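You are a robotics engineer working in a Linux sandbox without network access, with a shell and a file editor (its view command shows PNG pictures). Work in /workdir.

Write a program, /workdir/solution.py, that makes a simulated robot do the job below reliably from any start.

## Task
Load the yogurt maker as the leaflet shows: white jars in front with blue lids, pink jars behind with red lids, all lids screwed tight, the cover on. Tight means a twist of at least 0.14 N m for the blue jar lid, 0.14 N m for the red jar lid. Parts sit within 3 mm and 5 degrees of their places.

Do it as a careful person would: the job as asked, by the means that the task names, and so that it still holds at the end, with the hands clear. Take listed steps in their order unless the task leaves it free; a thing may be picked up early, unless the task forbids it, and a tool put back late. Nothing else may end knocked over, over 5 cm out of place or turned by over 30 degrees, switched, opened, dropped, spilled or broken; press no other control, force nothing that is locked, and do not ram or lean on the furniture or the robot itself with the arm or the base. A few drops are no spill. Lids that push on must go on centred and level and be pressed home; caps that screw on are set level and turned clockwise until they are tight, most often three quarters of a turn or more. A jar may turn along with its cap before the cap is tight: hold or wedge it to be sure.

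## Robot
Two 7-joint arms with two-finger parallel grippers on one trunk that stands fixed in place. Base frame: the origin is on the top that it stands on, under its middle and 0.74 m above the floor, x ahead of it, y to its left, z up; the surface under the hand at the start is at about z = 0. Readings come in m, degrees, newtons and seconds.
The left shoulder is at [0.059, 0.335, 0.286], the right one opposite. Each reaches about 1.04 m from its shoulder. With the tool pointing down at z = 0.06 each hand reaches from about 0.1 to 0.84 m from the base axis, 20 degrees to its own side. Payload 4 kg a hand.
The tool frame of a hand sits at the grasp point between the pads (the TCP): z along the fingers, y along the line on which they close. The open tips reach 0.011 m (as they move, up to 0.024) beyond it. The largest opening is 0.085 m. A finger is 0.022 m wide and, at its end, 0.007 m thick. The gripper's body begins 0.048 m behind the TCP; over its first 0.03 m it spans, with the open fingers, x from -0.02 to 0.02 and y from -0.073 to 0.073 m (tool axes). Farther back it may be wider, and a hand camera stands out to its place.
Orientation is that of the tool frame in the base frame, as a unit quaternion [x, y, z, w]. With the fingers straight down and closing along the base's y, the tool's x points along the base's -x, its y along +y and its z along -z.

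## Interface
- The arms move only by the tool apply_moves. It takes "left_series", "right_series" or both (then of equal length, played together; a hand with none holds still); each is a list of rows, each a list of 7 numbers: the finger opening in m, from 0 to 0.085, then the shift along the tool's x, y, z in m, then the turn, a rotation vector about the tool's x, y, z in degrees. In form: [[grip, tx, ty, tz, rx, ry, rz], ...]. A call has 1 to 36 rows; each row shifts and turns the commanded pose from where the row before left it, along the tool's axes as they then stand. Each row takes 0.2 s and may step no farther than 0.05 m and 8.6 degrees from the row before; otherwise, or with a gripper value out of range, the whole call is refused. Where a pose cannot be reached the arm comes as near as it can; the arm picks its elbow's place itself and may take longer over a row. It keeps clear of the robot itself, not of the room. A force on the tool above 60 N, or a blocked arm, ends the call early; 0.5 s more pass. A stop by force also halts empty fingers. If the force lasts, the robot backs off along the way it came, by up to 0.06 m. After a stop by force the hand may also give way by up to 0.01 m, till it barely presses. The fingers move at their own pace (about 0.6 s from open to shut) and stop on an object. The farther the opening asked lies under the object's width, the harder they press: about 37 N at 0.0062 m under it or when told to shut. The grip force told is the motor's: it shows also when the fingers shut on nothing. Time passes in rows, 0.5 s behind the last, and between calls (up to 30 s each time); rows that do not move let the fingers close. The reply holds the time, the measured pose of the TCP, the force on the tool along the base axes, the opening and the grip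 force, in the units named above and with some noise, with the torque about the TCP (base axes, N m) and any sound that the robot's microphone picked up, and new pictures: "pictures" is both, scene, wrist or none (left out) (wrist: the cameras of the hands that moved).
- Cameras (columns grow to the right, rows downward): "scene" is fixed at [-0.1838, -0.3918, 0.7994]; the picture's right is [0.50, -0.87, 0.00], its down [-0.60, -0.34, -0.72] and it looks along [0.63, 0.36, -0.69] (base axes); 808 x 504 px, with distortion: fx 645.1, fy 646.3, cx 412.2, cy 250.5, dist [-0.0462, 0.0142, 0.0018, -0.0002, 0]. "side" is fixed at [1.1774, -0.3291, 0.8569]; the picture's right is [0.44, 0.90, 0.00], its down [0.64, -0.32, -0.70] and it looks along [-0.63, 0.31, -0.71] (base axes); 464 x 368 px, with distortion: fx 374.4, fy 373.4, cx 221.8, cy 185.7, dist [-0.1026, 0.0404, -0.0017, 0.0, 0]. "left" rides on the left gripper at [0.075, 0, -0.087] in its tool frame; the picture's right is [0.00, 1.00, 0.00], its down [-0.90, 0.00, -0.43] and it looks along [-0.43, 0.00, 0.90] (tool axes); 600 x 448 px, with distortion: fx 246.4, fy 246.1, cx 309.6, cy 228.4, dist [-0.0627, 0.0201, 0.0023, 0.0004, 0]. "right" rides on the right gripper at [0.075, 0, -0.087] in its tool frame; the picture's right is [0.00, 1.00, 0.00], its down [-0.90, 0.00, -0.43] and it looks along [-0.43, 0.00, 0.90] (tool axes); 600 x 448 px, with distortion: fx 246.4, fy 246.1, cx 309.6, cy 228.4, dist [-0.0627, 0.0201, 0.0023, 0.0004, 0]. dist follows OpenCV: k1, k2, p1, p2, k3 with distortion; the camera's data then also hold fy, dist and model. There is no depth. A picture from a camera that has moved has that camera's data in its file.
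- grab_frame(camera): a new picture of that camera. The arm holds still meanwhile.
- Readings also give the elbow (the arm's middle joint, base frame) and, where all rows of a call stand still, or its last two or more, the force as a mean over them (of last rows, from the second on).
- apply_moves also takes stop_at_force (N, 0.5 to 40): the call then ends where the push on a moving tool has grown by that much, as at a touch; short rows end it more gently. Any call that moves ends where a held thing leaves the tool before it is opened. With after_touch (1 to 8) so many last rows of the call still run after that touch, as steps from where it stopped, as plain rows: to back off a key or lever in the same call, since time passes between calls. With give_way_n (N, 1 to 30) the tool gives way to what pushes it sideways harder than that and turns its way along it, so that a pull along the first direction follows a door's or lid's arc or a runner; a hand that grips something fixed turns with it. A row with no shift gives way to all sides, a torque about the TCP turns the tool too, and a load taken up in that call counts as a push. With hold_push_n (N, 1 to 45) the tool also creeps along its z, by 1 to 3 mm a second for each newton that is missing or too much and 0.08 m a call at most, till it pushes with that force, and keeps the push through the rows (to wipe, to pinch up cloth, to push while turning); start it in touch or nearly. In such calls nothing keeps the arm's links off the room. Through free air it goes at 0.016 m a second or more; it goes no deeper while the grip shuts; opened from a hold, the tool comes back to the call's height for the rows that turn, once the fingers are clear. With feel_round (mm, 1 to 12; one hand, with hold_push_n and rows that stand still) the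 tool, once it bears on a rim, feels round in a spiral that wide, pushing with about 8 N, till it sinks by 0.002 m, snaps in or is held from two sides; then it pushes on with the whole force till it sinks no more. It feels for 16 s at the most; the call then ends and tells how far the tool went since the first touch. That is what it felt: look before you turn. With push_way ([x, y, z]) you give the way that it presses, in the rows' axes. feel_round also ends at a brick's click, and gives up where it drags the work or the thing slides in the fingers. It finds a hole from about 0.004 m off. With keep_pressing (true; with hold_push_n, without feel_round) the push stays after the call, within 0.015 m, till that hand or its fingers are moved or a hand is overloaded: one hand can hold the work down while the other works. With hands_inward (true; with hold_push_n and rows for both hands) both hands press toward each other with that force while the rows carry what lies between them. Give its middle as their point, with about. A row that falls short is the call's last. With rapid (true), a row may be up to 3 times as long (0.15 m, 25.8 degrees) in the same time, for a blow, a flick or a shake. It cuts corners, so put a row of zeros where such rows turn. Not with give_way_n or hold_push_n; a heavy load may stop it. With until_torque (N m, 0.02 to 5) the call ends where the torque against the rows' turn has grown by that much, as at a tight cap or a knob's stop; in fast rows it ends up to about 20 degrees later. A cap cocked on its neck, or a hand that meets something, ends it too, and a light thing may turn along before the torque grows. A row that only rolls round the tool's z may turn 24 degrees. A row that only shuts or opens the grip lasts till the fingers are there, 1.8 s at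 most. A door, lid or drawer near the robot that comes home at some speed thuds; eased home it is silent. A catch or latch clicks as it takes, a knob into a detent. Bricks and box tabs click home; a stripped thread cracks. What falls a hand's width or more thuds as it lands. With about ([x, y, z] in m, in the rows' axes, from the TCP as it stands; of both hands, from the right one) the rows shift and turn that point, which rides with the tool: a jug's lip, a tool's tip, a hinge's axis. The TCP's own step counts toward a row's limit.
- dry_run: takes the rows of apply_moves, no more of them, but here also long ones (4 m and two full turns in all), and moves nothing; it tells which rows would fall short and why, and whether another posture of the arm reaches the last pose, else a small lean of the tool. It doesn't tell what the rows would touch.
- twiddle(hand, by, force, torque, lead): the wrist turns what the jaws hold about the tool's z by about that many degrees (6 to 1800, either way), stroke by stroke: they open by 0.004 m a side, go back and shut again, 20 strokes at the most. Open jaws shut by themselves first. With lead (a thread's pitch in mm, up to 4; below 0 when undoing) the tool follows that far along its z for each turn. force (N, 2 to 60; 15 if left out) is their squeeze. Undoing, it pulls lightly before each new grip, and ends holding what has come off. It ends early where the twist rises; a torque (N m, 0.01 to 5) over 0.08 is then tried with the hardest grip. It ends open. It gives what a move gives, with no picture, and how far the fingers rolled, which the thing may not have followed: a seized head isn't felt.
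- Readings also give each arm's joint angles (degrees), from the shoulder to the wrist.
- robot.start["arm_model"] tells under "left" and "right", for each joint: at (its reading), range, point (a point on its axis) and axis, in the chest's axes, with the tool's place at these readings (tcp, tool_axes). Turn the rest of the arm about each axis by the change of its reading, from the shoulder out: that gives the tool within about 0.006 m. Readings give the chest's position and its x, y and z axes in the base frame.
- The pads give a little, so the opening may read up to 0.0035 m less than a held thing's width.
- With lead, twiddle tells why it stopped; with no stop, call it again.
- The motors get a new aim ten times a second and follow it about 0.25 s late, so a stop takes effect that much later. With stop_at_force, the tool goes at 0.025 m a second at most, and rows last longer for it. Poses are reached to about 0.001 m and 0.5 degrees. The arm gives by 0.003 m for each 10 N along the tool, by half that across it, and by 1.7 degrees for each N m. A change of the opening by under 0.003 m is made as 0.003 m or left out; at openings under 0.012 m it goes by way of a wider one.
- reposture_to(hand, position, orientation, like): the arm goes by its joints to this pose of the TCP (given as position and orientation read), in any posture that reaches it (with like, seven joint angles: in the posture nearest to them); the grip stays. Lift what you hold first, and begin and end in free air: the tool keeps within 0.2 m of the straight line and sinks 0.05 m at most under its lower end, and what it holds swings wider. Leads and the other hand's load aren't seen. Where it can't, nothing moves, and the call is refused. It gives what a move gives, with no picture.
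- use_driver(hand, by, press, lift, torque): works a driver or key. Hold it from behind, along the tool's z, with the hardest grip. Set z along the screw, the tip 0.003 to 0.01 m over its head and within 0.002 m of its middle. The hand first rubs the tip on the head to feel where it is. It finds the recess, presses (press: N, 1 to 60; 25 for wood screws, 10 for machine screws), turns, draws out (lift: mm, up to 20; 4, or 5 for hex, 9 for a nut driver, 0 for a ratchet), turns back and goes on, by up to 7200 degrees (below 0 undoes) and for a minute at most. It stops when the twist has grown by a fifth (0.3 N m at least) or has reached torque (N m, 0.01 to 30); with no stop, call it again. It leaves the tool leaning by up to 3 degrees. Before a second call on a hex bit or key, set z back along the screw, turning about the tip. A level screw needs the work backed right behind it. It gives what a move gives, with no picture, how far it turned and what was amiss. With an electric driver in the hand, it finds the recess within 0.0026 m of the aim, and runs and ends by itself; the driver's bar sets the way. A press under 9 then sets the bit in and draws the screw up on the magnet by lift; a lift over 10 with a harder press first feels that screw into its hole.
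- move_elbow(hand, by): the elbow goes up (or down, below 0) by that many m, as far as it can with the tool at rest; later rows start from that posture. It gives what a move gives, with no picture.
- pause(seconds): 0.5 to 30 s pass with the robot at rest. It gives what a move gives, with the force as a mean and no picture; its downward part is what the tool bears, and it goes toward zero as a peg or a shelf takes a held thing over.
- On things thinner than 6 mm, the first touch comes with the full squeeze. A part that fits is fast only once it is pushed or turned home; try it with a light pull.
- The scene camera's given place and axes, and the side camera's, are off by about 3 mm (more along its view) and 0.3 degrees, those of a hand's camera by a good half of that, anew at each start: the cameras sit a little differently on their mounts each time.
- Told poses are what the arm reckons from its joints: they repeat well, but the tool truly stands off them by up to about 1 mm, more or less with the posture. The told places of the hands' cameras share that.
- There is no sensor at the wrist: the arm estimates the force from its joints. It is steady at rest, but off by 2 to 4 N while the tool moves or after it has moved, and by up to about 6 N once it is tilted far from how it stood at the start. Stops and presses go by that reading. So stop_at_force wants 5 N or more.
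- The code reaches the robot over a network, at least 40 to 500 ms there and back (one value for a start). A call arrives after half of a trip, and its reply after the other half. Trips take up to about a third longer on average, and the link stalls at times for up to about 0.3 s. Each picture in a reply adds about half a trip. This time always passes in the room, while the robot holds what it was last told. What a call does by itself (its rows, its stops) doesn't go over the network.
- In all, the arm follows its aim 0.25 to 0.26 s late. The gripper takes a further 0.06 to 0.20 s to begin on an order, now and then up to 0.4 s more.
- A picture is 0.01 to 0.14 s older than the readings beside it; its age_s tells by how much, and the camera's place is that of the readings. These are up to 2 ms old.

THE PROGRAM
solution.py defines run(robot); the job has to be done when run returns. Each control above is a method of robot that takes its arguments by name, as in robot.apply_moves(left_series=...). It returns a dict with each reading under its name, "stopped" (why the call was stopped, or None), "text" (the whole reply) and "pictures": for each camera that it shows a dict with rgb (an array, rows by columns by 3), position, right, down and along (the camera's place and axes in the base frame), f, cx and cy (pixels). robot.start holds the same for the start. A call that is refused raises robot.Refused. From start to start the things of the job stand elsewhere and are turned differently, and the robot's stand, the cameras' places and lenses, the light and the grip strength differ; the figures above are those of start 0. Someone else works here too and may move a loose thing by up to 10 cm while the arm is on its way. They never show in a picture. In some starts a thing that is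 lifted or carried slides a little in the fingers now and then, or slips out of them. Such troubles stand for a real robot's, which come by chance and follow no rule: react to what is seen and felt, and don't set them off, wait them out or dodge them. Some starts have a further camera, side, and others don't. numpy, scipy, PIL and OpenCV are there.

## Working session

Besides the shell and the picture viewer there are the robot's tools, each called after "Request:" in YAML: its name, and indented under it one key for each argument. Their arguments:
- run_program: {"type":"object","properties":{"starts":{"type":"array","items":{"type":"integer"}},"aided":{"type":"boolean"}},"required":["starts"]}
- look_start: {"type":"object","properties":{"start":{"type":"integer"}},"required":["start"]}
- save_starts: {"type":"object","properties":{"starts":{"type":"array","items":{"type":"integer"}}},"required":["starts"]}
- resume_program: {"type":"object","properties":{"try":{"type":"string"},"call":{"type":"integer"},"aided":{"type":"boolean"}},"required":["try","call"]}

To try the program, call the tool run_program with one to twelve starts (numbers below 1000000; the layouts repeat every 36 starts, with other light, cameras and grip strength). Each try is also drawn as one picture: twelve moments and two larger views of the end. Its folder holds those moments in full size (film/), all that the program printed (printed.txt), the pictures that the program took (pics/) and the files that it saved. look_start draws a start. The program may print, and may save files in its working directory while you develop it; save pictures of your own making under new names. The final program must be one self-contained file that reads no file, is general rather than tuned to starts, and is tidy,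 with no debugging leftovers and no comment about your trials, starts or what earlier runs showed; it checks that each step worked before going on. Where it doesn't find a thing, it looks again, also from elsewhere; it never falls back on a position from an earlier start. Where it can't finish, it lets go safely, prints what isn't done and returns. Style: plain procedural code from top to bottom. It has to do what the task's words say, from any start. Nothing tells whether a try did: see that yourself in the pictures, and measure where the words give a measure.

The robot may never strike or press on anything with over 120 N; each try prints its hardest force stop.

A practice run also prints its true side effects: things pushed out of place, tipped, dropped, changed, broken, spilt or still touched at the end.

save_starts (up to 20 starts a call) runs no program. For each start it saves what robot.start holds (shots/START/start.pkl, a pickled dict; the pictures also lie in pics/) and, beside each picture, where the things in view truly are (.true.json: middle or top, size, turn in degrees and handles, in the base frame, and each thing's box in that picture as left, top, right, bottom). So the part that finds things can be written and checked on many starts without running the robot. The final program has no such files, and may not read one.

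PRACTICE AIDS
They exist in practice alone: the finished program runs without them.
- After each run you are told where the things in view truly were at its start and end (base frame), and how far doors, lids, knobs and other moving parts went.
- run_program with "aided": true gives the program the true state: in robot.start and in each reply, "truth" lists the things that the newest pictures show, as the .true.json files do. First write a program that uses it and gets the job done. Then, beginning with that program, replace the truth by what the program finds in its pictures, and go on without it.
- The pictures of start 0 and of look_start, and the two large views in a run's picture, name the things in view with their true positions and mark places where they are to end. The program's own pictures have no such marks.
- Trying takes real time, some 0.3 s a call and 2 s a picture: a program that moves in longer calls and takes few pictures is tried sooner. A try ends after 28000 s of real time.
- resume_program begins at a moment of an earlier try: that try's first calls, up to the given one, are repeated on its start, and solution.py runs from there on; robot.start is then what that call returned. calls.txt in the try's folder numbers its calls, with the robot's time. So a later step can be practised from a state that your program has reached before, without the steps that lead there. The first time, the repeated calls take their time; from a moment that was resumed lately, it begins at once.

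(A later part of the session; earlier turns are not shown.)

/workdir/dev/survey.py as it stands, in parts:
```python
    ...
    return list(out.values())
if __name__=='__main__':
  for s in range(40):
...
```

View /workdir/dev/a.png

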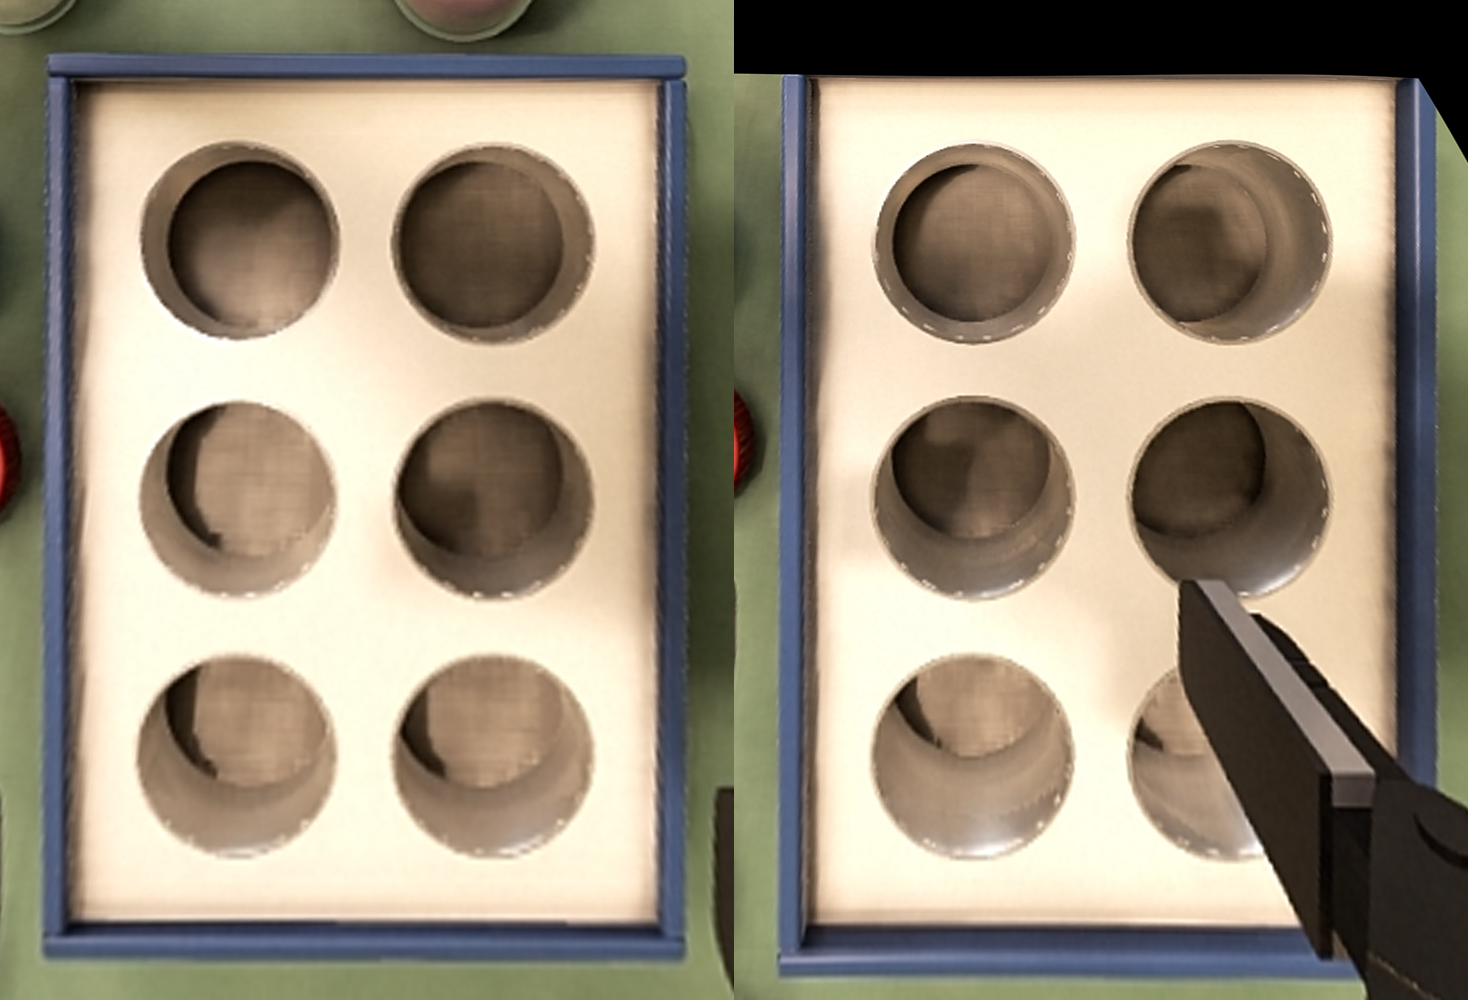

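View /workdir/dev/b.png

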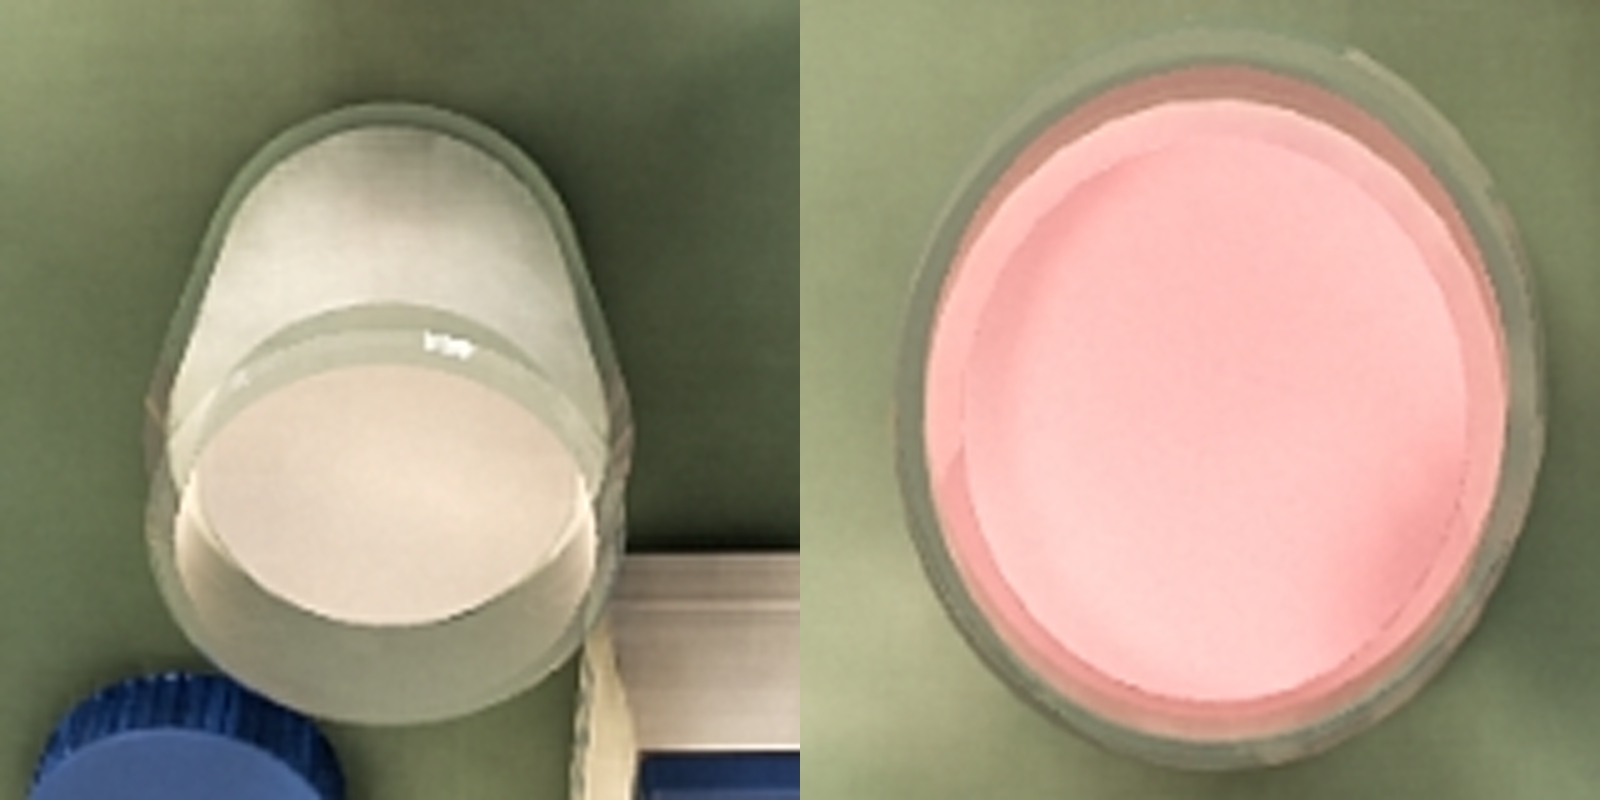

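```bash
cd /workdir; cat > dev/lib0.py <<'E'
import numpy as np, cv2, pickle, time
from scipy.spatial.transform import Rotation as Rot
DOWN=np.diag([-1.,1.,-1.])
def Rz(a): return Rot.from_euler('z',a,degrees=True).as_matrix()
def Ry(a): return Rot.from_euler('y',a,degrees=True).as_matrix()
def Rx(a): return Rot.from_euler('x',a,degrees=True).as_matrix()
S={}
def note(r):
    S['last']=r; return r
def pose(h):
    r=S['last']; return np.array(r[h+'_position']),Rot.from_quat(r[h+'_orientation']).as_matrix()
def rows_to(p0,R0,p1,R1,g,step=0.04,turn=8.0):
    rv=Rot.from_matrix(R0.T@R1).as_rotvec(degrees=True)
    n=max(1,int(np.ceil(max(np.linalg.norm(p1-p0)/step,np.linalg.norm(rv)/turn))))
    rows=[];R=R0
    for i in range(n):
        rows.append([g,*(R.T@(p1-p0)/n),*(rv/n)]); R=R@Rot.from_rotvec(rv/n,degrees=True).as_matrix()
    return [[float(x) for x in r] for r in rows]
def go(h,p,R=None,g=None,step=0.04,turn=8.0,rest=0,**k):
    p0,R0=S['cmd'][h]
    if g is None: g=S['g'][h]
    S['g'][h]=g
    R=R0 if R is None else R
    p=p0 if p is None else np.array(p,float)
    rows=rows_to(p0,R0,p,R,g,step,turn)+[[g,0,0,0,0,0,0]]*rest
    for i in range(0,len(rows),36):
        r=note(S['robot'].apply_moves(**{h+'_series':rows[i:i+36]},**k))
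        if r['stopped']: break
    S['cmd'][h]=pose(h) if r['stopped'] else (p,R)
    return r
def sync(h): S['cmd'][h]=pose(h)
def extra(r):
    return [l for l in r['text'].split('\n') if not l.startswith(('left_','right_','chest','time'))]
def brief(h,tag=''):
    r=S['last']; p,R=pose(h)
    print(tag,'t',r['time'],'p',np.round(p,4),'z',np.round(R[:2,2],3),'yaw %.1f'%np.degrees(np.arctan2(-R[1,0],-R[0,0])),'F',r[h+'_wrist_force'],'T',r[h+'_torque'],'g',r[h+'_grip_width'],r[h+'_grip_force'],'q7',r[h+'_joint angles'][6],'stop',r['stopped'],extra(r))
def init(robot):
    S['robot']=robot; S['last']=robot.start; S['g']={h:min(.085,robot.start[h+'_grip_width']) for h in('left','right')}
    S['cmd']={h:pose(h) for h in('left','right')}
def snap(h):
    r=S['robot'].grab_frame(camera=h); return r
def tell(r,near,rad=0.04):
    for t in r.get('truth',[]):
        if np.hypot(t['centre'][0]-near[0],t['centre'][1]-near[1])<rad: print('    ',t)
E
cat dev/lib0.py > solution.py; cat >> solution.py <<'E'
def run(robot):
    init(robot); h='right'
    go('left',[0.3,0.3,0.4])
    for g in (0.085,0.07,0.055,0.03,0.012):
        go(h,[0.42,-0.25,0.035],DOWN,g=g,rest=3); brief(h,'pre')
        go(h,[0.42,-0.25,0.0],DOWN,step=0.002,stop_at_force=6); brief(h,'touch %s'%g)
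    go(h,[0.42,-0.25,0.15],DOWN,g=0.075)
    go(h,[0.301,0.089,0.14]); brief(h)
    go(h,[0.301,0.089,0.063],rest=2); brief(h); snap(h)
    go(h,None,g=0.045,rest=3); brief(h,'grip'); tell(snap(h),(0.301,0.089))
    go(h,[0.301,0.089,0.14],rest=2); brief(h,'lift'); tell(snap(h),(0.301,0.089))
    W=(0.399,0.092)
    go(h,[*W,0.125],rest=2); brief(h,'over'); tell(snap(h),W)
    go(h,[*W,0.06],step=0.003,stop_at_force=6); brief(h,'in'); tell(snap(h),W)
    go(h,None,g=0.07,rest=2); brief(h,'open'); tell(snap(h),W)
    go(h,[*W,0.15]); snap(h)
    L=(0.475,-0.095)
    go(h,[*L,0.15]); go(h,[*L,0.024],g=0.07,rest=2); brief(h,'at lid'); snap(h)
    go(h,None,g=0.045,rest=3); brief(h,'grip'); tell(snap(h),L)
    go(h,[*L,0.13]); go(h,[*W,0.13]); go(h,[*W,0.11],rest=3); brief(h,'over'); tell(snap(h),W)
    go(h,[*W,0.07],step=0.002,stop_at_force=6); brief(h,'on'); tell(snap(h),W)
    for i in range(10):
        r=note(robot.apply_moves(right_series=[[0.045,0,0,0,0,0,6]]*4+[[0.045,0,0,0,0,0,0]]*2,hold_push_n=8,until_torque=0.3)); brief(h,'turn'); tell(snap(h),W)
        if r['stopped']: break
E
```

```text
(no output)
```

Request:
run_program:
  starts: [0]
  aided: true

```text
start 0: the program ran to its end; ended at 74 s after 58 calls; force stops 0; side effects: yogurt lid is still touched; picture: runs/006_start0/film.png
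truly, at the start (base frame, m): yogurt maker base middle [0.475, 0.054, 0.027], turned 0.0 degrees; white yogurt jar middle [0.298, -0.07, 0.033], turned -5.0 degrees; white yogurt jar middle [0.225, 0.07, 0.033], turned -4.0 degrees; white yogurt jar middle [0.133, -0.012, 0.033], turned -12.0 degrees; pink yogurt jar middle [0.301, 0.089, 0.033], turned -2.0 degrees; pink yogurt jar middle [0.214, -0.067, 0.033], turned -14.0 degrees; pink yogurt jar middle [0.092, 0.119, 0.033], turned -3.0 degrees; clear cover middle [0.829, 0.082, 0.039], turned -5.0 degrees; blue jar lid middle [0.4, -0.106, 0.007], turned 6.0 degrees; blue jar lid middle [0.561, -0.145, 0.007], turned 115.0 degrees; blue jar lid middle [0.719, -0.085, 0.007], turned 5.0 degrees; red jar lid middle [0.475, -0.095, 0.007], turned 0.0 degrees; red jar lid middle [0.644, -0.111, 0.007], turned 4.0 degrees; red jar lid middle [0.843, -0.111, 0.007], turned 82.0 degrees; yogurt maker leaflet middle [0.595, 0.339, 0.133], turned 1.0 degrees
truly, at the end (base frame, m): yogurt maker base middle [0.475, 0.054, 0.027], turned 0.0 degrees; white yogurt jar middle [0.298, -0.07, 0.033], turned -5.0 degrees; white yogurt jar middle [0.225, 0.07, 0.033], turned -4.0 degrees; white yogurt jar middle [0.133, -0.012, 0.033], turned -12.0 degrees; pink yogurt jar middle [0.4, 0.093, 0.051], turned -9.0 degrees; pink yogurt jar middle [0.214, -0.067, 0.033], turned -14.0 degrees; pink yogurt jar middle [0.092, 0.119, 0.033], turned -3.0 degrees; clear cover middle [0.829, 0.082, 0.039], turned -5.0 degrees; blue jar lid middle [0.4, -0.106, 0.007], turned 6.0 degrees; blue jar lid middle [0.561, -0.145, 0.007], turned 115.0 degrees; blue jar lid middle [0.719, -0.085, 0.007], turned 5.0 degrees; red jar lid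 middle [0.4, 0.093, 0.082], turned 120.0 degrees; red jar lid middle [0.644, -0.111, 0.007], turned 4.0 degrees; red jar lid middle [0.843, -0.111, 0.007], turned 82.0 degrees; yogurt maker leaflet middle [0.595, 0.339, 0.133], turned 1.0 degrees
93  0.1051] z [ 0.003 -0.001] yaw -143.7 F [0.6, -0.9, 7.0] T [-0.18, -0.07, 0.09] g 0.0547 31.8 q7 -26.6 stop None ["right joints allow a turn about the tool's z of: [200.0, -230.0]"]
     {'name': 'pink yogurt jar', 'centre': [0.399, 0.093, 0.051], 'size': [0.054, 0.054, 0.066], 'yaw': -6.0, 'tilt': 1, 'foot_top_z': [0.018, 0.085]}
     {'name': 'red jar lid', 'centre': [0.4, 0.093, 0.083], 'size': [0.055, 0.055, 0.014], 'yaw': -144.0, 'tilt': 1, 'foot_top_z': [0.075, 0.091]}
turn t 68.1 p [0.3999 0.0929 0.1048] z [ 0.002 -0.004] yaw -168.1 F [-0.3, -0.7, 7.5] T [-0.26, -0.01, 0.12] g 0.0547 31.7 q7 -46.8 stop None ["right joints allow a turn about the tool's z of: [180.0, -260.0]"]
     {'name': 'pink yogurt jar', 'centre': [0.399, 0.093, 0.051], 'size': [0.054, 0.054, 0.066], 'yaw': -6.0, 'tilt': 1, 'foot_top_z': [0.018, 0.085]}
     {'name': 'red jar lid', 'centre': [0.399, 0.093, 0.083], 'size': [0.055, 0.055, 0.014], 'yaw': -168.0, 'tilt': 1, 'foot_top_z': [0.075, 0.09]}
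turn t 70.1 p [0.4005 0.0932 0.1045] z [-0.    -0.004] yaw 168.0 F [0.2, 0.6, 7.8] T [-0.42, 0.15, 0.1] g 0.0547 31.9 q7 -66.4 stop None ["right joints allow a turn about the tool's z of: [150.0, -280.0]"]
     {'name': 'pink yogurt jar', 'centre': [0.4, 0.093, 0.051], 'size': [0.054, 0.054, 0.066], 'yaw': -8.0, 'tilt': 0, 'foot_top_z': [0.018, 0.084]}
     {'name': 'red jar lid', 'centre': [0.4, 0.093, 0.082], 'size': [0.055, 0.055, 0.014], 'yaw': 168.0, 'tilt': 1, 'foot_top_z': [0.075, 0.09]}
turn t 72.0 p [0.4004 0.0932 0.1043] z [-0.001 -0.004] yaw 144.0 F [0.9, 1.4, 7.3] T [-0.27, 0.11, -0.05] g 0.0547 31.9 q7 -86.1 stop None ["right joints allow a turn about the tool's z of: [130.0, -310.0]"]
     {'name': 'pink yogurt jar', 'centre': [0.4, 0.093, 0.051], 'size': [0.054, 0.054, 0.066], 'yaw': -9.0, 'tilt': 1, 'foot_top_z': [0.018, 0.085]}
     {'name': 'red jar lid', 'centre': [0.4, 0.093, 0.082], 'size': [0.055, 0.055, 0.014], 'yaw': 144.0, 'tilt': 1, 'foot_top_z': [0.075, 0.089]}
turn t 73.9 p [0.4006 0.0933 0.104 ] z [-0.005  0.003] yaw 120.1 F [1.2, 0.3, 7.5] T [-0.26, 0.23, -0.01] g 0.0547 31.7 q7 -105.6 stop None ["right joints allow a turn about the tool's z of: [100.0, -330.0]"]
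     {'name': 'pink yogurt jar', 'centre': [0.4, 0.093, 0.051], 'size': [0.054, 0.054, 0.066], 'yaw': -9.0, 'tilt': 0, 'foot_top_z': [0.018, 0.084]}
     {'name': 'red jar lid', 'centre': [0.4, 0.093, 0.082], 'size': [0.055, 0.055, 0.014], 'yaw': 120.0, 'tilt': 0, 'foot_top_z': [0.075, 0.089]}
```

```bash
cd /workdir; sed -e "s/'size': \[[^]]*\], //; s/right joints allow a turn about the tool's z of//" runs/006_start0/printed.txt | head -52; cat > dev/mont.py <<'E'
import sys,glob,cv2,numpy as np
def mont(files,out,cols=4,scale=1.0,crop=None):
    ims=[]
    for f in files:
        im=cv2.imread(f)
        if crop: im=im[crop[1]:crop[3],crop[0]:crop[2]]
        im=cv2.resize(im,None,fx=scale,fy=scale,interpolation=cv2.INTER_CUBIC if scale>1 else cv2.INTER_AREA)
        cv2.putText(im,f.split('/')[-1][:-4],(3,16),0,.55,(0,255,255),2); ims.append(im)
    H=max(i.shape[0] for i in ims);W=max(i.shape[1] for i in ims)
    ims=[cv2.copyMakeBorder(i,0,H-i.shape[0],0,W-i.shape[1],0) for i in ims]
    while len(ims)%cols: ims.append(ims[0]*0)
    cv2.imwrite(out,np.vstack([np.hstack(ims[i:i+cols]) for i in range(0,len(ims),cols)]))
if __name__=='__main__':
    cols=int(sys.argv[1]);scale=float(sys.argv[2]); crop=None if sys.argv[3]=='-' else eval(sys.argv[3])
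    mont(sys.argv[4:],'/workdir/dev/a.png',cols,scale,crop)
E
python3 dev/mont.py 4 1.3 120,100,500,420 $(ls runs/006_start0/pics/*right.png | sed -n 2,13p)
```

```text
pre t 5.5 p [ 0.4195 -0.25    0.0345] z [-0.002 -0.002] yaw -0.1 F [-0.4, 0.7, -1.0] T [-0.09, -0.13, -0.03] g 0.0851 0.0 q7 108.0 stop None [": [360.0, -80.0]"]
touch 0.085 t 9.1 p [ 0.4198 -0.2495  0.0114] z [-0.002  0.   ] yaw -0.1 F [0.2, 0.5, 1.1] T [-0.06, 0.07, 0.07] g 0.0851 0.8 q7 105.0 stop stopped in row 15 (right hand): the force on the tool changed by as much as was asked; the commanded pose now lies on the row's line, as far along as the tool got [": [360.0, -80.0]", "stopped in row 15 (right hand): the force on the tool changed by as much as was asked; the commanded pose now lies on the row's line, as far along as the tool got"]
pre t 10.5 p [ 0.4204 -0.2509  0.0352] z [-0.004 -0.002] yaw -0.1 F [0.4, 0.2, -1.4] T [-0.01, 0.09, 0.05] g 0.0699 0.0 q7 108.6 stop None [": [360.0, -80.0]"]
touch 0.07 t 13.6 p [ 0.4202 -0.25    0.0168] z [-0.002  0.   ] yaw -0.0 F [-0.3, 0.1, 0.5] T [0.02, -0.06, 0.09] g 0.0705 0.6 q7 106.1 stop stopped in row 12 (right hand): the force on the tool changed by as much as was asked; the commanded pose now lies on the row's line, as far along as the tool got [": [360.0, -80.0]", "stopped in row 12 (right hand): the force on the tool changed by as much as was asked; the commanded pose now lies on the row's line, as far along as the tool got"]
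pre t 15.0 p [ 0.42   -0.2507  0.0347] z [0.004 0.004] yaw -0.0 F [0.8, 0.1, 0.2] T [-0.02, 0.14, -0.02] g 0.0553 0.1 q7 108.3 stop None [": [360.0, -80.0]"]
touch 0.055 t 17.7 p [ 0.4202 -0.2505  0.0206] z [0.004 0.   ] yaw -0.0 F [0.6, 0.0, -0.3] T [0.02, 0.03, 0.03] g 0.0553 0.4 q7 106.2 stop stopped in row 10 (right hand): the force on the tool changed by as much as was asked; the commanded pose now lies on the row's line, as far along as the tool got [": [360.0, -80.0]", "stopped in row 10 (right hand): the force on the tool changed by as much as was asked; the commanded pose now lies on the row's line, as far along as the tool got"]
pre t 19.0 p [ 0.4201 -0.2505  0.0346] z [0.002 0.   ] yaw -0.0 F [0.2, 1.1, -1.6] T [-0.09, 0.0, 0.1] g 0.03 0.2 q7 108.3 stop None [": [360.0, -80.0]"]
touch 0.03 t 21.3 p [ 0.4195 -0.2501  0.0239] z [0.002 0.   ] yaw -0.0 F [-0.2, 0.4, -0.3] T [-0.08, -0.07, 0.09] g 0.03 0.0 q7 106.9 stop stopped in row 8 (right hand): the force on the tool changed by as much as was asked; the commanded pose now lies on the row's line, as far along as the tool got [": [360.0, -80.0]", "stopped in row 8 (right hand): the force on the tool changed by as much as was asked; the commanded pose now lies on the row's line, as far along as the tool got"]
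pre t 22.7 p [ 0.4202 -0.2496  0.0352] z [0.002 0.   ] yaw -0.0 F [0.2, 0.1, -0.7] T [-0.09, -0.03, 0.01] g 0.012 0.1 q7 108.4 stop None [": [360.0, -80.0]"]
touch 0.012 t 24.8 p [ 0.4203 -0.2499  0.0248] z [0.002 0.   ] yaw -0.0 F [0.3, -0.1, 0.3] T [0.0, 0.01, -0.02] g 0.012 0.0 q7 107.1 stop stopped in row 8 (right hand): the force on the tool changed by as much as was asked; the commanded pose now lies on the row's line, as far along as the tool got [": [360.0, -80.0]", "stopped in row 8 (right hand): the force on the tool changed by as much as was asked; the commanded pose now lies on the row's line, as far along as the tool got"]
 t 28.7 p [0.3009 0.0896 0.1403] z [-0.006 -0.002] yaw -0.1 F [1.1, -0.5, 0.0] T [0.09, 0.05, 0.02] g 0.0756 0.0 q7 84.7 stop None [": [350.0, -110.0]"]
 t 30.1 p [0.3006 0.0888 0.0634] z [-0.006  0.   ] yaw -0.0 F [0.4, -0.1, -0.8] T [0.03, 0.05, 0.04] g 0.0756 0.0 q7 79.6 stop None [": [350.0, -110.0]"]
grip t 32.0 p [0.3006 0.089  0.0638] z [-0.006  0.   ] yaw -0.0 F [0.1, 0.5, 0.0] T [0.08, 0.05, 0.03] g 0.054 30.5 q7 79.6 stop None [": [350.0, -110.0]"]
     {'name': 'pink yogurt jar', 'centre': [0.301, 0.089, 0.033], 'yaw': -2.0, 'tilt': 0, 'foot_top_z': [0.0, 0.066]}
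lift t 33.6 p [0.3016 0.0891 0.1403] z [-0.006  0.   ] yaw -0.0 F [-0.4, -0.1, -2.3] T [0.15, -0.02, 0.1] g 0.054 30.7 q7 84.6 stop None [": [350.0, -110.0]"]
     {'name': 'pink yogurt jar', 'centre': [0.301, 0.089, 0.11], 'yaw': -2.0, 'tilt': 0, 'foot_top_z': [0.077, 0.143]}
over t 35.4 p [0.3993 0.0919 0.1251] z [-0.006 -0.002] yaw -0.1 F [0.0, 0.2, -3.0] T [0.06, -0.01, 0.08] g 0.054 31.1 q7 96.8 stop None [": [340.0, -90.0]"]
     {'name': 'pink yogurt jar', 'centre': [0.399, 0.092, 0.094], 'yaw': -2.0, 'tilt': 0, 'foot_top_z': [0.061, 0.127]}
in t 39.5 p [0.399  0.0917 0.0822] z [-0.006  0.   ] yaw -0.0 F [0.5, 0.7, -2.5] T [0.02, -0.12, 0.18] g 0.054 31.1 q7 94.3 stop stopped in row 17 (right hand): the force on the tool changed by as much as was asked; the commanded pose now lies on the row's line, as far along as the tool got [": [340.0, -90.0]", "stopped in row 17 (right hand): the force on the tool changed by as much as was asked; the commanded pose now lies on the row's line, as far along as the tool got"]
     {'name': 'pink yogurt jar', 'centre': [0.399, 0.092, 0.051], 'yaw': -2.0, 'tilt': 0, 'foot_top_z': [0.018, 0.084]}
open t 41.1 p [0.399  0.0917 0.0823] z [-0.006  0.   ] yaw -0.0 F [0.3, 0.3, -0.5] T [0.01, -0.05, 0.19] g 0.0699 0.2 q7 94.4 stop None [": [340.0, -90.0]"]
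     {'name': 'pink yogurt jar', 'centre': [0.399, 0.092, 0.051], 'yaw': -2.0, 'tilt': 0, 'foot_top_z': [0.018, 0.084]}
at lid t 46.1 p [ 0.4764 -0.0951  0.0281] z [-0.002  0.018] yaw 0.1 F [-1.5, -3.6, 12.1] T [0.67, -0.07, 0.14] g 0.0705 1.9 q7 106.1 stop None [": [360.0, -80.0]"]
grip t 48.4 p [ 0.4766 -0.0931  0.0289] z [-0.004  0.02 ] yaw 0.3 F [-0.2, -0.8, 11.7] T [0.63, -0.04, 0.1] g 0.0547 31.8 q7 106.4 stop None [": [360.0, -80.0]"]
     {'name': 'red jar lid', 'centre': [0.475, -0.092, 0.007], 'yaw': 0.0, 'tilt': 0, 'foot_top_z': [0.0, 0.014]}
over t 52.9 p [0.3988 0.0927 0.1097] z [-0.004 -0.   ] yaw 0.1 F [0.9, 0.4, -0.4] T [0.0, 0.05, 0.03] g 0.0547 31.9 q7 96.0 stop None [": [340.0, -90.0]"]
     {'name': 'pink yogurt jar', 'centre': [0.399, 0.092, 0.051], 'yaw': -1.0, 'tilt': 0, 'foot_top_z': [0.018, 0.084]}
     {'name': 'red jar lid', 'centre': [0.397, 0.092, 0.088], 'yaw': 0.0, 'tilt': 1, 'foot_top_z': [0.08, 0.095]}
on t 54.6 p [0.3999 0.0928 0.1066] z [-0.004 -0.   ] yaw 0.1 F [0.7, 0.4, 0.2] T [-0.04, 0.02, 0.04] g 0.0547 31.4 q7 96.1 stop stopped in row 5 (right hand): the force on the tool changed by as much as was asked; the commanded pose now lies on the row's line, as far along as the tool got [": [340.0, -90.0]", "stopped in row 5 (right hand): the force on the tool changed by as much as was asked; the commanded pose now lies on the row's line, as far along as the tool got"]
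     {'name': 'pink yogurt jar', 'centre': [0.399, 0.092, 0.051], 'yaw': -1.0, 'tilt': 1, 'foot_top_z': [0.018, 0.085]}
     {'name': 'red jar lid', 'centre': [0.398, 0.093, 0.085], 'yaw': 0.0, 'tilt': 1, 'foot_top_z': [0.077, 0.092]}
turn t 56.5 p [0.4003 0.0929 0.1063] z [-0.002  0.002] yaw -23.8 F [0.2, -2.0, 8.6] T [-0.04, 0.0, 0.04] g 0.0547 32.0 q7 75.0 stop None [": [320.0, -110.0]"]
     {'name': 'pink yogurt jar', 'centre': [0.399, 0.092, 0.051], 'yaw': -2.0, 'tilt': 1, 'foot_top_z': [0.018, 0.085]}
     {'name': 'red jar lid', 'centre': [0.399, 0.093, 0.084], 'yaw': -24.0, 'tilt': 1, 'foot_top_z': [0.077, 0.092]}
turn t 58.5 p [0.4001 0.0928 0.1059] z [0.004 0.005] yaw -47.9 F [-0.5, -1.8, 8.7] T [0.11, -0.22, 0.04] g 0.0547 31.8 q7 53.9 stop None [": [300.0, -140.0]"]
     {'name': 'pink yogurt jar', 'centre': [0.399, 0.093, 0.051], 'yaw': -3.0, 'tilt': 1, 'foot_top_z': [0.018, 0.085]}
     {'name': 'red jar lid', 'centre': [0.399, 0.093, 0.084], 'yaw': -48.0, 'tilt': 1, 'foot_top_z': [0.077, 0.091]}
turn t 60.4 p [0.4005 0.093  0.1057] z [0.002 0.006] yaw -71.9 F [0.0, -2.2, 8.0] T [0.17, -0.09, 0.15] g 0.0547 32.5 q7 33.6 stop None [": [270.0, -160.0]"]
     {'name': 'pink yogurt jar', 'centre': [0.399, 0.093, 0.051], 'yaw': -4.0, 'tilt': 1, 'foot_top_z': [0.018, 0.085]}
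     {'name': 'red jar lid', 'centre': [0.399, 0.093, 0.084], 'yaw': -72.0, 'tilt': 1, 'foot_top_z': [0.076, 0.091]}
turn t 62.3 p [0.4005 0.0929 0.1055] z [ 0.006 -0.   ] yaw -95.8 F [-0.3, -0.1, 7.7] T [-0.21, -0.17, 0.1] g 0.0547 31.5 q7 13.4 stop None [": [250.0, -190.0]"]
     {'name': 'pink yogurt jar', 'centre': [0.399, 0.093, 0.051], 'yaw': -4.0, 'tilt': 1, 'foot_top_z': [0.018, 0.085]}
     {'name': 'red jar lid', 'centre': [0.399, 0.093, 0.084], 'yaw': -96.0, 'tilt': 1, 'foot_top_z': [0.076, 0.091]}
turn t 64.3 p [0.4    0.093  0.1053] z [ 0.01  -0.001] yaw -119.7 F [-0.9, -1.5, 7.6] T [-0.09, -0.27, 0.07] g 0.0547 31.6 q7 -6.9 stop None [": [220.0, -210.0]"]
     {'name': 'pink yogurt jar', 'centre': [0.399, 0.093, 0.051], 'yaw': -5.0, 'tilt': 1, 'foot_top_z': [0.018, 0.085]}
     {'name': 'red jar lid', 'centre': [0.399, 0.093, 0.083], 'yaw': -120.0, 'tilt': 1, 'foot_top_z': [0.076, 0.091]}
turn t 66.2 p [0.4005 0.093  0.1051] z [ 0.003 -0.001] yaw -143.7 F [0.6, -0.9, 7.0] T [-0.18, -0.07, 0.09] g 0.0547 31.8 q7 -26.6 stop None [": [200.0, -230.0]"]
     {'name': 'pink yogurt jar', 'centre': [0.399, 0.093, 0.051], 'yaw': -6.0, 'tilt': 1, 'foot_top_z': [0.018, 0.085]}
     {'name': 'red jar lid', 'centre': [0.4, 0.093, 0.083], 'yaw': -144.0, 'tilt': 1, 'foot_top_z': [0.075, 0.091]}
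turn t 68.1 p [0.3999 0.0929 0.1048] z [ 0.002 -0.004] yaw -168.1 F [-0.3, -0.7, 7.5] T [-0.26, -0.01, 0.12] g 0.0547 31.7 q7 -46.8 stop None [": [180.0, -260.0]"]
     {'name': 'pink yogurt jar', 'centre': [0.399, 0.093, 0.051], 'yaw': -6.0, 'tilt': 1, 'foot_top_z': [0.018, 0.085]}
     {'name': 'red jar lid', 'centre': [0.399, 0.093, 0.083], 'yaw': -168.0, 'tilt': 1, 'foot_top_z': [0.075, 0.09]}
```

View /workdir/dev/a.png

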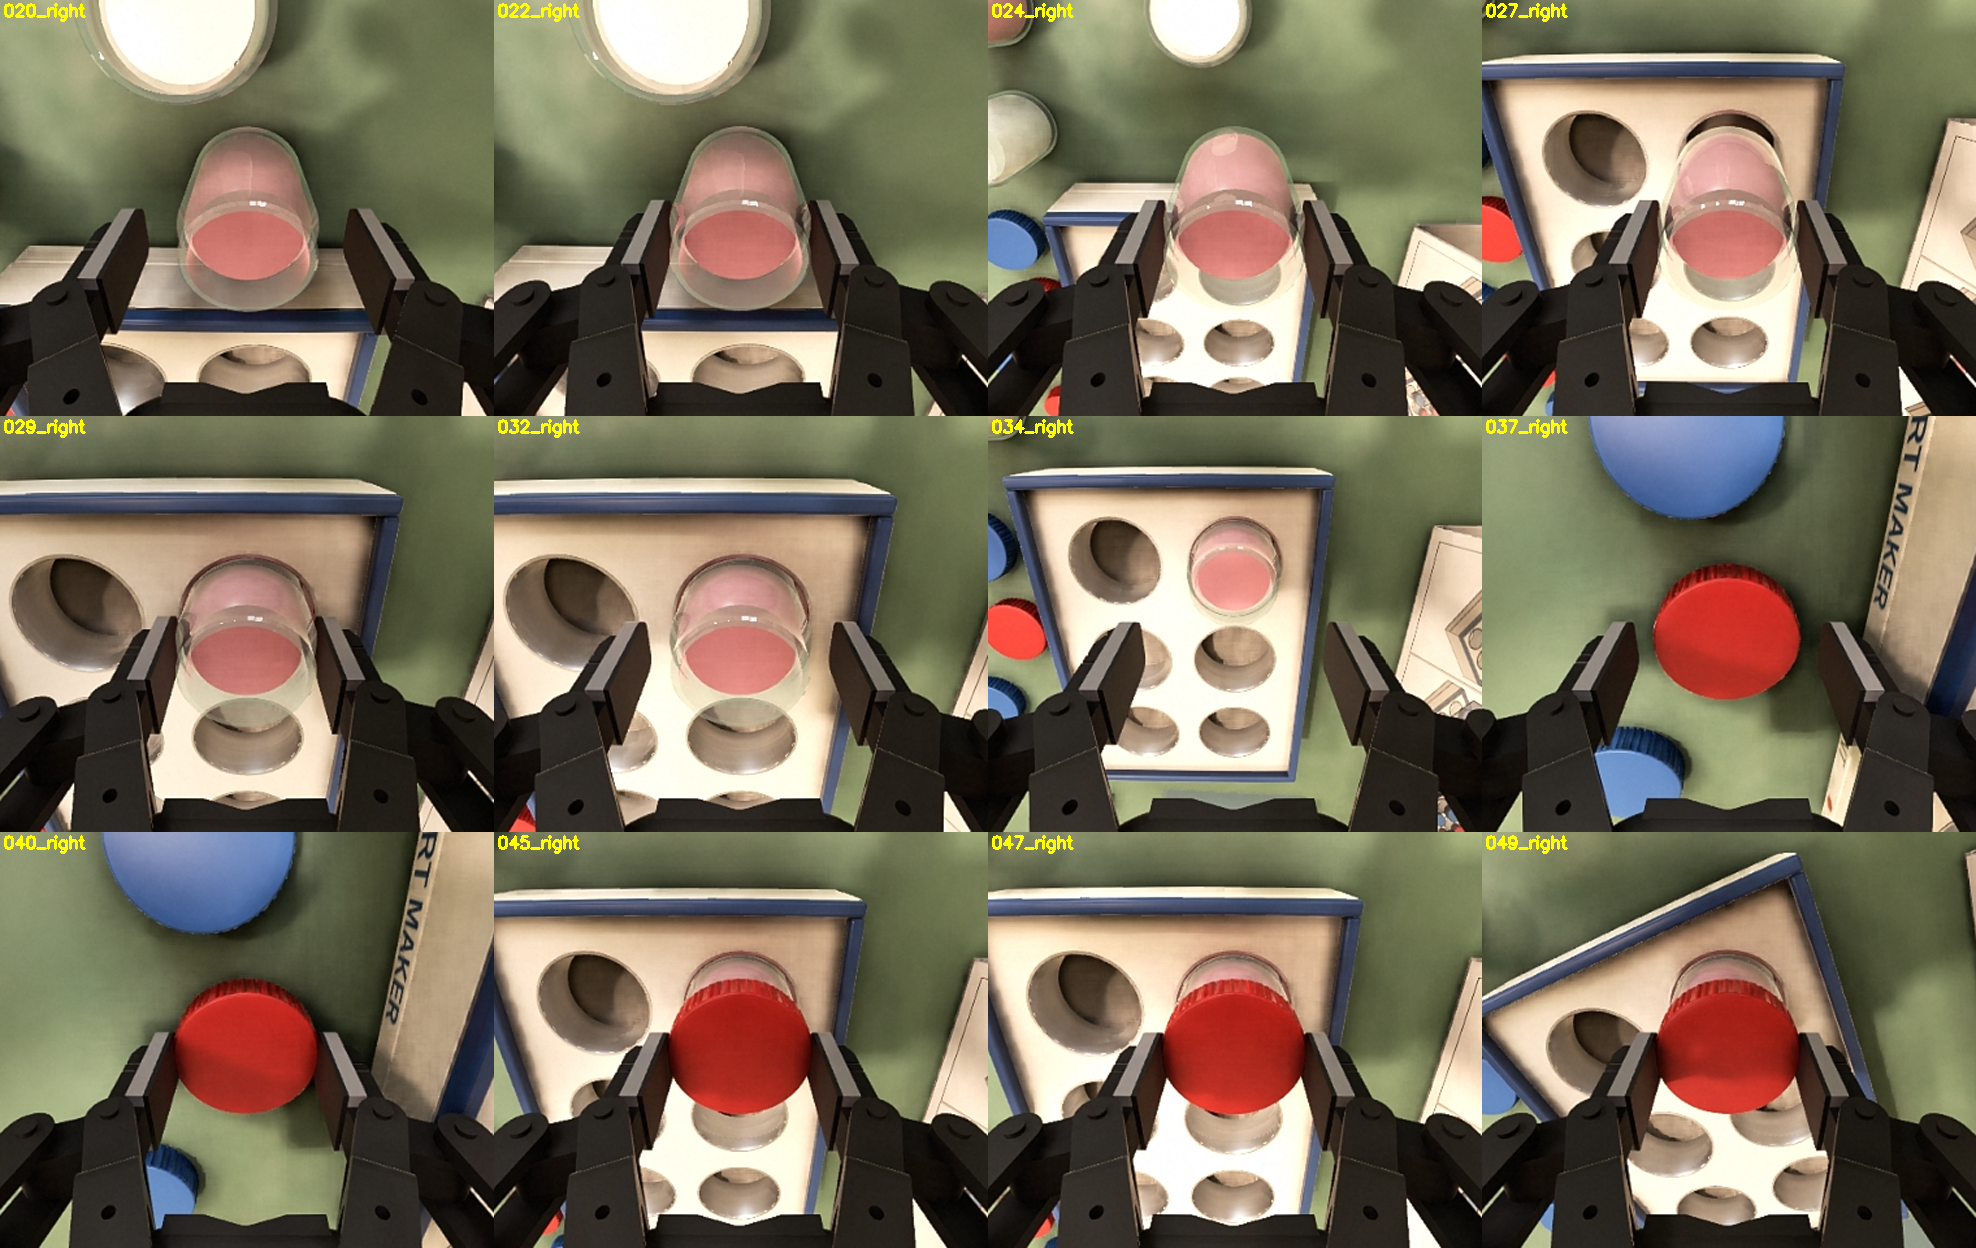

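```bash
cd /workdir; sed -i "s/    return \[l for l in r\['text'\].*/    return [l[:150] for l in r['text'].split('\\\\n') if not l.startswith(('left','right_','right joints','chest','time','stopped'))]/; s/'stop',r\['stopped'\]/'stop',(r['stopped'] or '')[:140]/; s/print('    ',t)/print('    ',t['name'],t['centre'],t['yaw'],t['tilt'],t['foot_top_z'])/" dev/lib0.py; cat dev/lib0.py > solution.py; cat >> solution.py <<'E'
def run(robot):
    init(robot); h='right'
    W=(0.399,0.092)
    for i in range(14):
        r=note(robot.apply_moves(right_series=[[0.045,0,0,0,0,0,3]]*3+[[0.045,0,0,0,0,0,0]]*3,hold_push_n=8)); brief(h,'turn'); tell(snap(h),W)
        if r['stopped']: break
E
tail -3 runs/006_start0/calls.txt
```

```text
56 72.1 s grab_frame
57 73.9 s apply_moves
58 74.0 s grab_frame
```

Request:
resume_program:
  try: "006_start0"
  call: 57
  aided: true

```text
start 0: the program ran to its end; ended at 100 s after 28 calls; force stops 0; side effects: yogurt lid is still touched; picture: runs/007_start0/film.png
truly, at the start (base frame, m): yogurt maker base middle [0.475, 0.054, 0.027], turned 0.0 degrees; white yogurt jar middle [0.298, -0.07, 0.033], turned -5.0 degrees; white yogurt jar middle [0.225, 0.07, 0.033], turned -4.0 degrees; white yogurt jar middle [0.133, -0.012, 0.033], turned -12.0 degrees; pink yogurt jar middle [0.301, 0.089, 0.033], turned -2.0 degrees; pink yogurt jar middle [0.214, -0.067, 0.033], turned -14.0 degrees; pink yogurt jar middle [0.092, 0.119, 0.033], turned -3.0 degrees; clear cover middle [0.829, 0.082, 0.039], turned -5.0 degrees; blue jar lid middle [0.4, -0.106, 0.007], turned 6.0 degrees; blue jar lid middle [0.561, -0.145, 0.007], turned 115.0 degrees; blue jar lid middle [0.719, -0.085, 0.007], turned 5.0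 degrees; red jar lid middle [0.475, -0.095, 0.007], turned 0.0 degrees; red jar lid middle [0.644, -0.111, 0.007], turned 4.0 degrees; red jar lid middle [0.843, -0.111, 0.007], turned 82.0 degrees; yogurt maker leaflet middle [0.595, 0.339, 0.133], turned 1.0 degrees
truly, at the end (base frame, m): yogurt maker base middle [0.475, 0.054, 0.027], turned 0.0 degrees; white yogurt jar middle [0.298, -0.07, 0.033], turned -5.0 degrees; white yogurt jar middle [0.225, 0.07, 0.033], turned -4.0 degrees; white yogurt jar middle [0.133, -0.012, 0.033], turned -12.0 degrees; pink yogurt jar middle [0.399, 0.093, 0.051], turned -15.0 degrees; pink yogurt jar middle [0.214, -0.067, 0.033], turned -14.0 degrees; pink yogurt jar middle [0.092, 0.119, 0.033], turned -3.0 degrees; clear cover middle [0.829, 0.082, 0.039], turned -5.0 degrees; blue jar lid middle [0.4, -0.106, 0.007], turned 6.0 degrees; blue jar lid middle [0.561, -0.145, 0.007], turned 115.0 degrees; blue jar lid middle [0.719, -0.085, 0.007], turned 5.0 degrees; red jar lid middle [0.399, 0.093, 0.08], turned 5.0 degrees; red jar lid middle [0.644, -0.111, 0.007], turned 4.0 degrees; red jar lid middle [0.843, -0.111, 0.007], turned 82.0 degrees; yogurt maker leaflet middle [0.595, 0.339, 0.133], turned 1.0 degrees
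rt jar [0.4, 0.093, 0.051] -12.0 0 [0.018, 0.084]
     red jar lid [0.4, 0.093, 0.081] 66.0 0 [0.074, 0.088]
turn t 87.3 p [0.4002 0.0932 0.1035] z [-0.001  0.002] yaw 57.0 F [1.0, -0.4, 8.1] T [-0.17, 0.19, 0.14] g 0.0547 32.2 q7 -158.2 stop  []
     pink yogurt jar [0.4, 0.093, 0.051] -12.0 1 [0.018, 0.085]
     red jar lid [0.399, 0.093, 0.081] 57.0 1 [0.074, 0.089]
turn t 89.3 p [0.4006 0.0931 0.1033] z [-0.003  0.003] yaw 48.1 F [0.3, -0.2, 8.4] T [0.01, 0.09, 0.07] g 0.0547 31.4 q7 -165.5 stop  []
     pink yogurt jar [0.4, 0.093, 0.051] -12.0 0 [0.018, 0.085]
     red jar lid [0.4, 0.093, 0.081] 48.0 1 [0.074, 0.088]
turn t 91.2 p [0.4007 0.0928 0.1031] z [-0.005  0.007] yaw 39.3 F [-0.1, -1.4, 7.5] T [0.11, 0.07, 0.09] g 0.0547 31.5 q7 -172.7 stop  []
     pink yogurt jar [0.4, 0.093, 0.051] -13.0 0 [0.018, 0.084]
     red jar lid [0.4, 0.093, 0.081] 39.0 0 [0.074, 0.088]
turn t 93.2 p [0.4004 0.0928 0.103 ] z [-0.003  0.005] yaw 29.9 F [-0.2, -1.4, 7.3] T [0.14, 0.25, 0.06] g 0.0547 31.7 q7 -176.3 stop  []
     pink yogurt jar [0.399, 0.093, 0.051] -13.0 0 [0.018, 0.084]
     red jar lid [0.399, 0.093, 0.081] 30.0 0 [0.074, 0.088]
turn t 95.1 p [0.4003 0.0928 0.1029] z [-0.007  0.007] yaw 21.0 F [0.5, -0.6, 8.6] T [0.15, 0.16, 0.02] g 0.0547 31.7 q7 -176.4 stop  []
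     pink yogurt jar [0.399, 0.093, 0.051] -14.0 0 [0.018, 0.084]
     red jar lid [0.399, 0.093, 0.081] 21.0 0 [0.073, 0.088]
turn t 97.1 p [0.3996 0.0928 0.1028] z [-0.003  0.008] yaw 11.9 F [0.0, -1.3, 7.1] T [0.2, 0.25, 0.04] g 0.0547 32.0 q7 -176.0 stop  []
     pink yogurt jar [0.399, 0.093, 0.051] -15.0 0 [0.018, 0.084]
     red jar lid [0.399, 0.093, 0.081] 12.0 0 [0.073, 0.088]
turn t 98.5 p [0.401  0.0925 0.1026] z [0.002 0.004] yaw 4.9 F [2.5, 0.3, 6.8] T [0.23, -0.05, 0.02] g 0.0547 31.5 q7 -176.4 stop  ['right hand out of reach, approached as far as the arm can: row 3 (row 3: joint 7 at its end (1 is at the shoulder); short by 0.0 m and 2.0 degrees)']
     pink yogurt jar [0.4, 0.093, 0.051] -15.0 0 [0.018, 0.084]
     red jar lid [0.4, 0.093, 0.081] 5.0 0 [0.073, 0.088]
turn t 99.4 p [0.4    0.0926 0.1022] z [-0.     0.008] yaw 5.3 F [0.8, -1.5, 7.4] T [0.23, 0.04, 0.05] g 0.0547 31.5 q7 -175.2 stop  ['right hand out of reach, approached as far as the arm can: row 1 (row 1: joint 7 at its end (1 is at the shoulder); short by 0.0 m and 3.0 degrees)']
     pink yogurt jar [0.399, 0.093, 0.051] -15.0 0 [0.018, 0.084]
     red jar lid [0.399, 0.093, 0.08] 5.0 0 [0.073, 0.088]
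```

```bash
cd /workdir; ls runs dev; tail -4 runs/007_start0/calls.txt; head -3 runs/007_start0/calls.txt; cat dev/lib0.py > solution.py; cat >> solution.py <<'E'
def run(robot):
    init(robot); h='right'
    W=(0.399,0.092)
    r=note(robot.apply_moves(right_series=[[0.064,0,0,0,0,0,0]]*2)); brief(h,'open');tell(snap(h),W)
    r=note(robot.apply_moves(right_series=[[0.064,0,0,0,0,0,-20]]*12)); brief(h,'back');tell(snap(h),W)
    r=note(robot.apply_moves(right_series=[[0.045,0,0,0,0,0,0]]*2)); brief(h,'shut');tell(snap(h),W)
    for i in range(16):
        r=note(robot.apply_moves(right_series=[[0.045,0,0,0,0,0,5]]*3+[[0.045,0,0,0,0,0,0]]*3,hold_push_n=8)); brief(h,'turn'); tell(snap(h),W)
        if r['stopped']: break
E
```

```text
dev:
a.png
b.png
cam.py
leaf.png
lib0.py
m0.png
m1.png
m2.png
m3.png
mont.py
survey.py
t1.py

runs:
002_start1
004_start35
005_start0
006_start0
007_start0
82 98.5 s apply_moves
83 98.5 s grab_frame
84 99.4 s apply_moves
85 99.5 s grab_frame
1 2.7 s apply_moves
2 5.5 s apply_moves
3 9.1 s apply_moves
```

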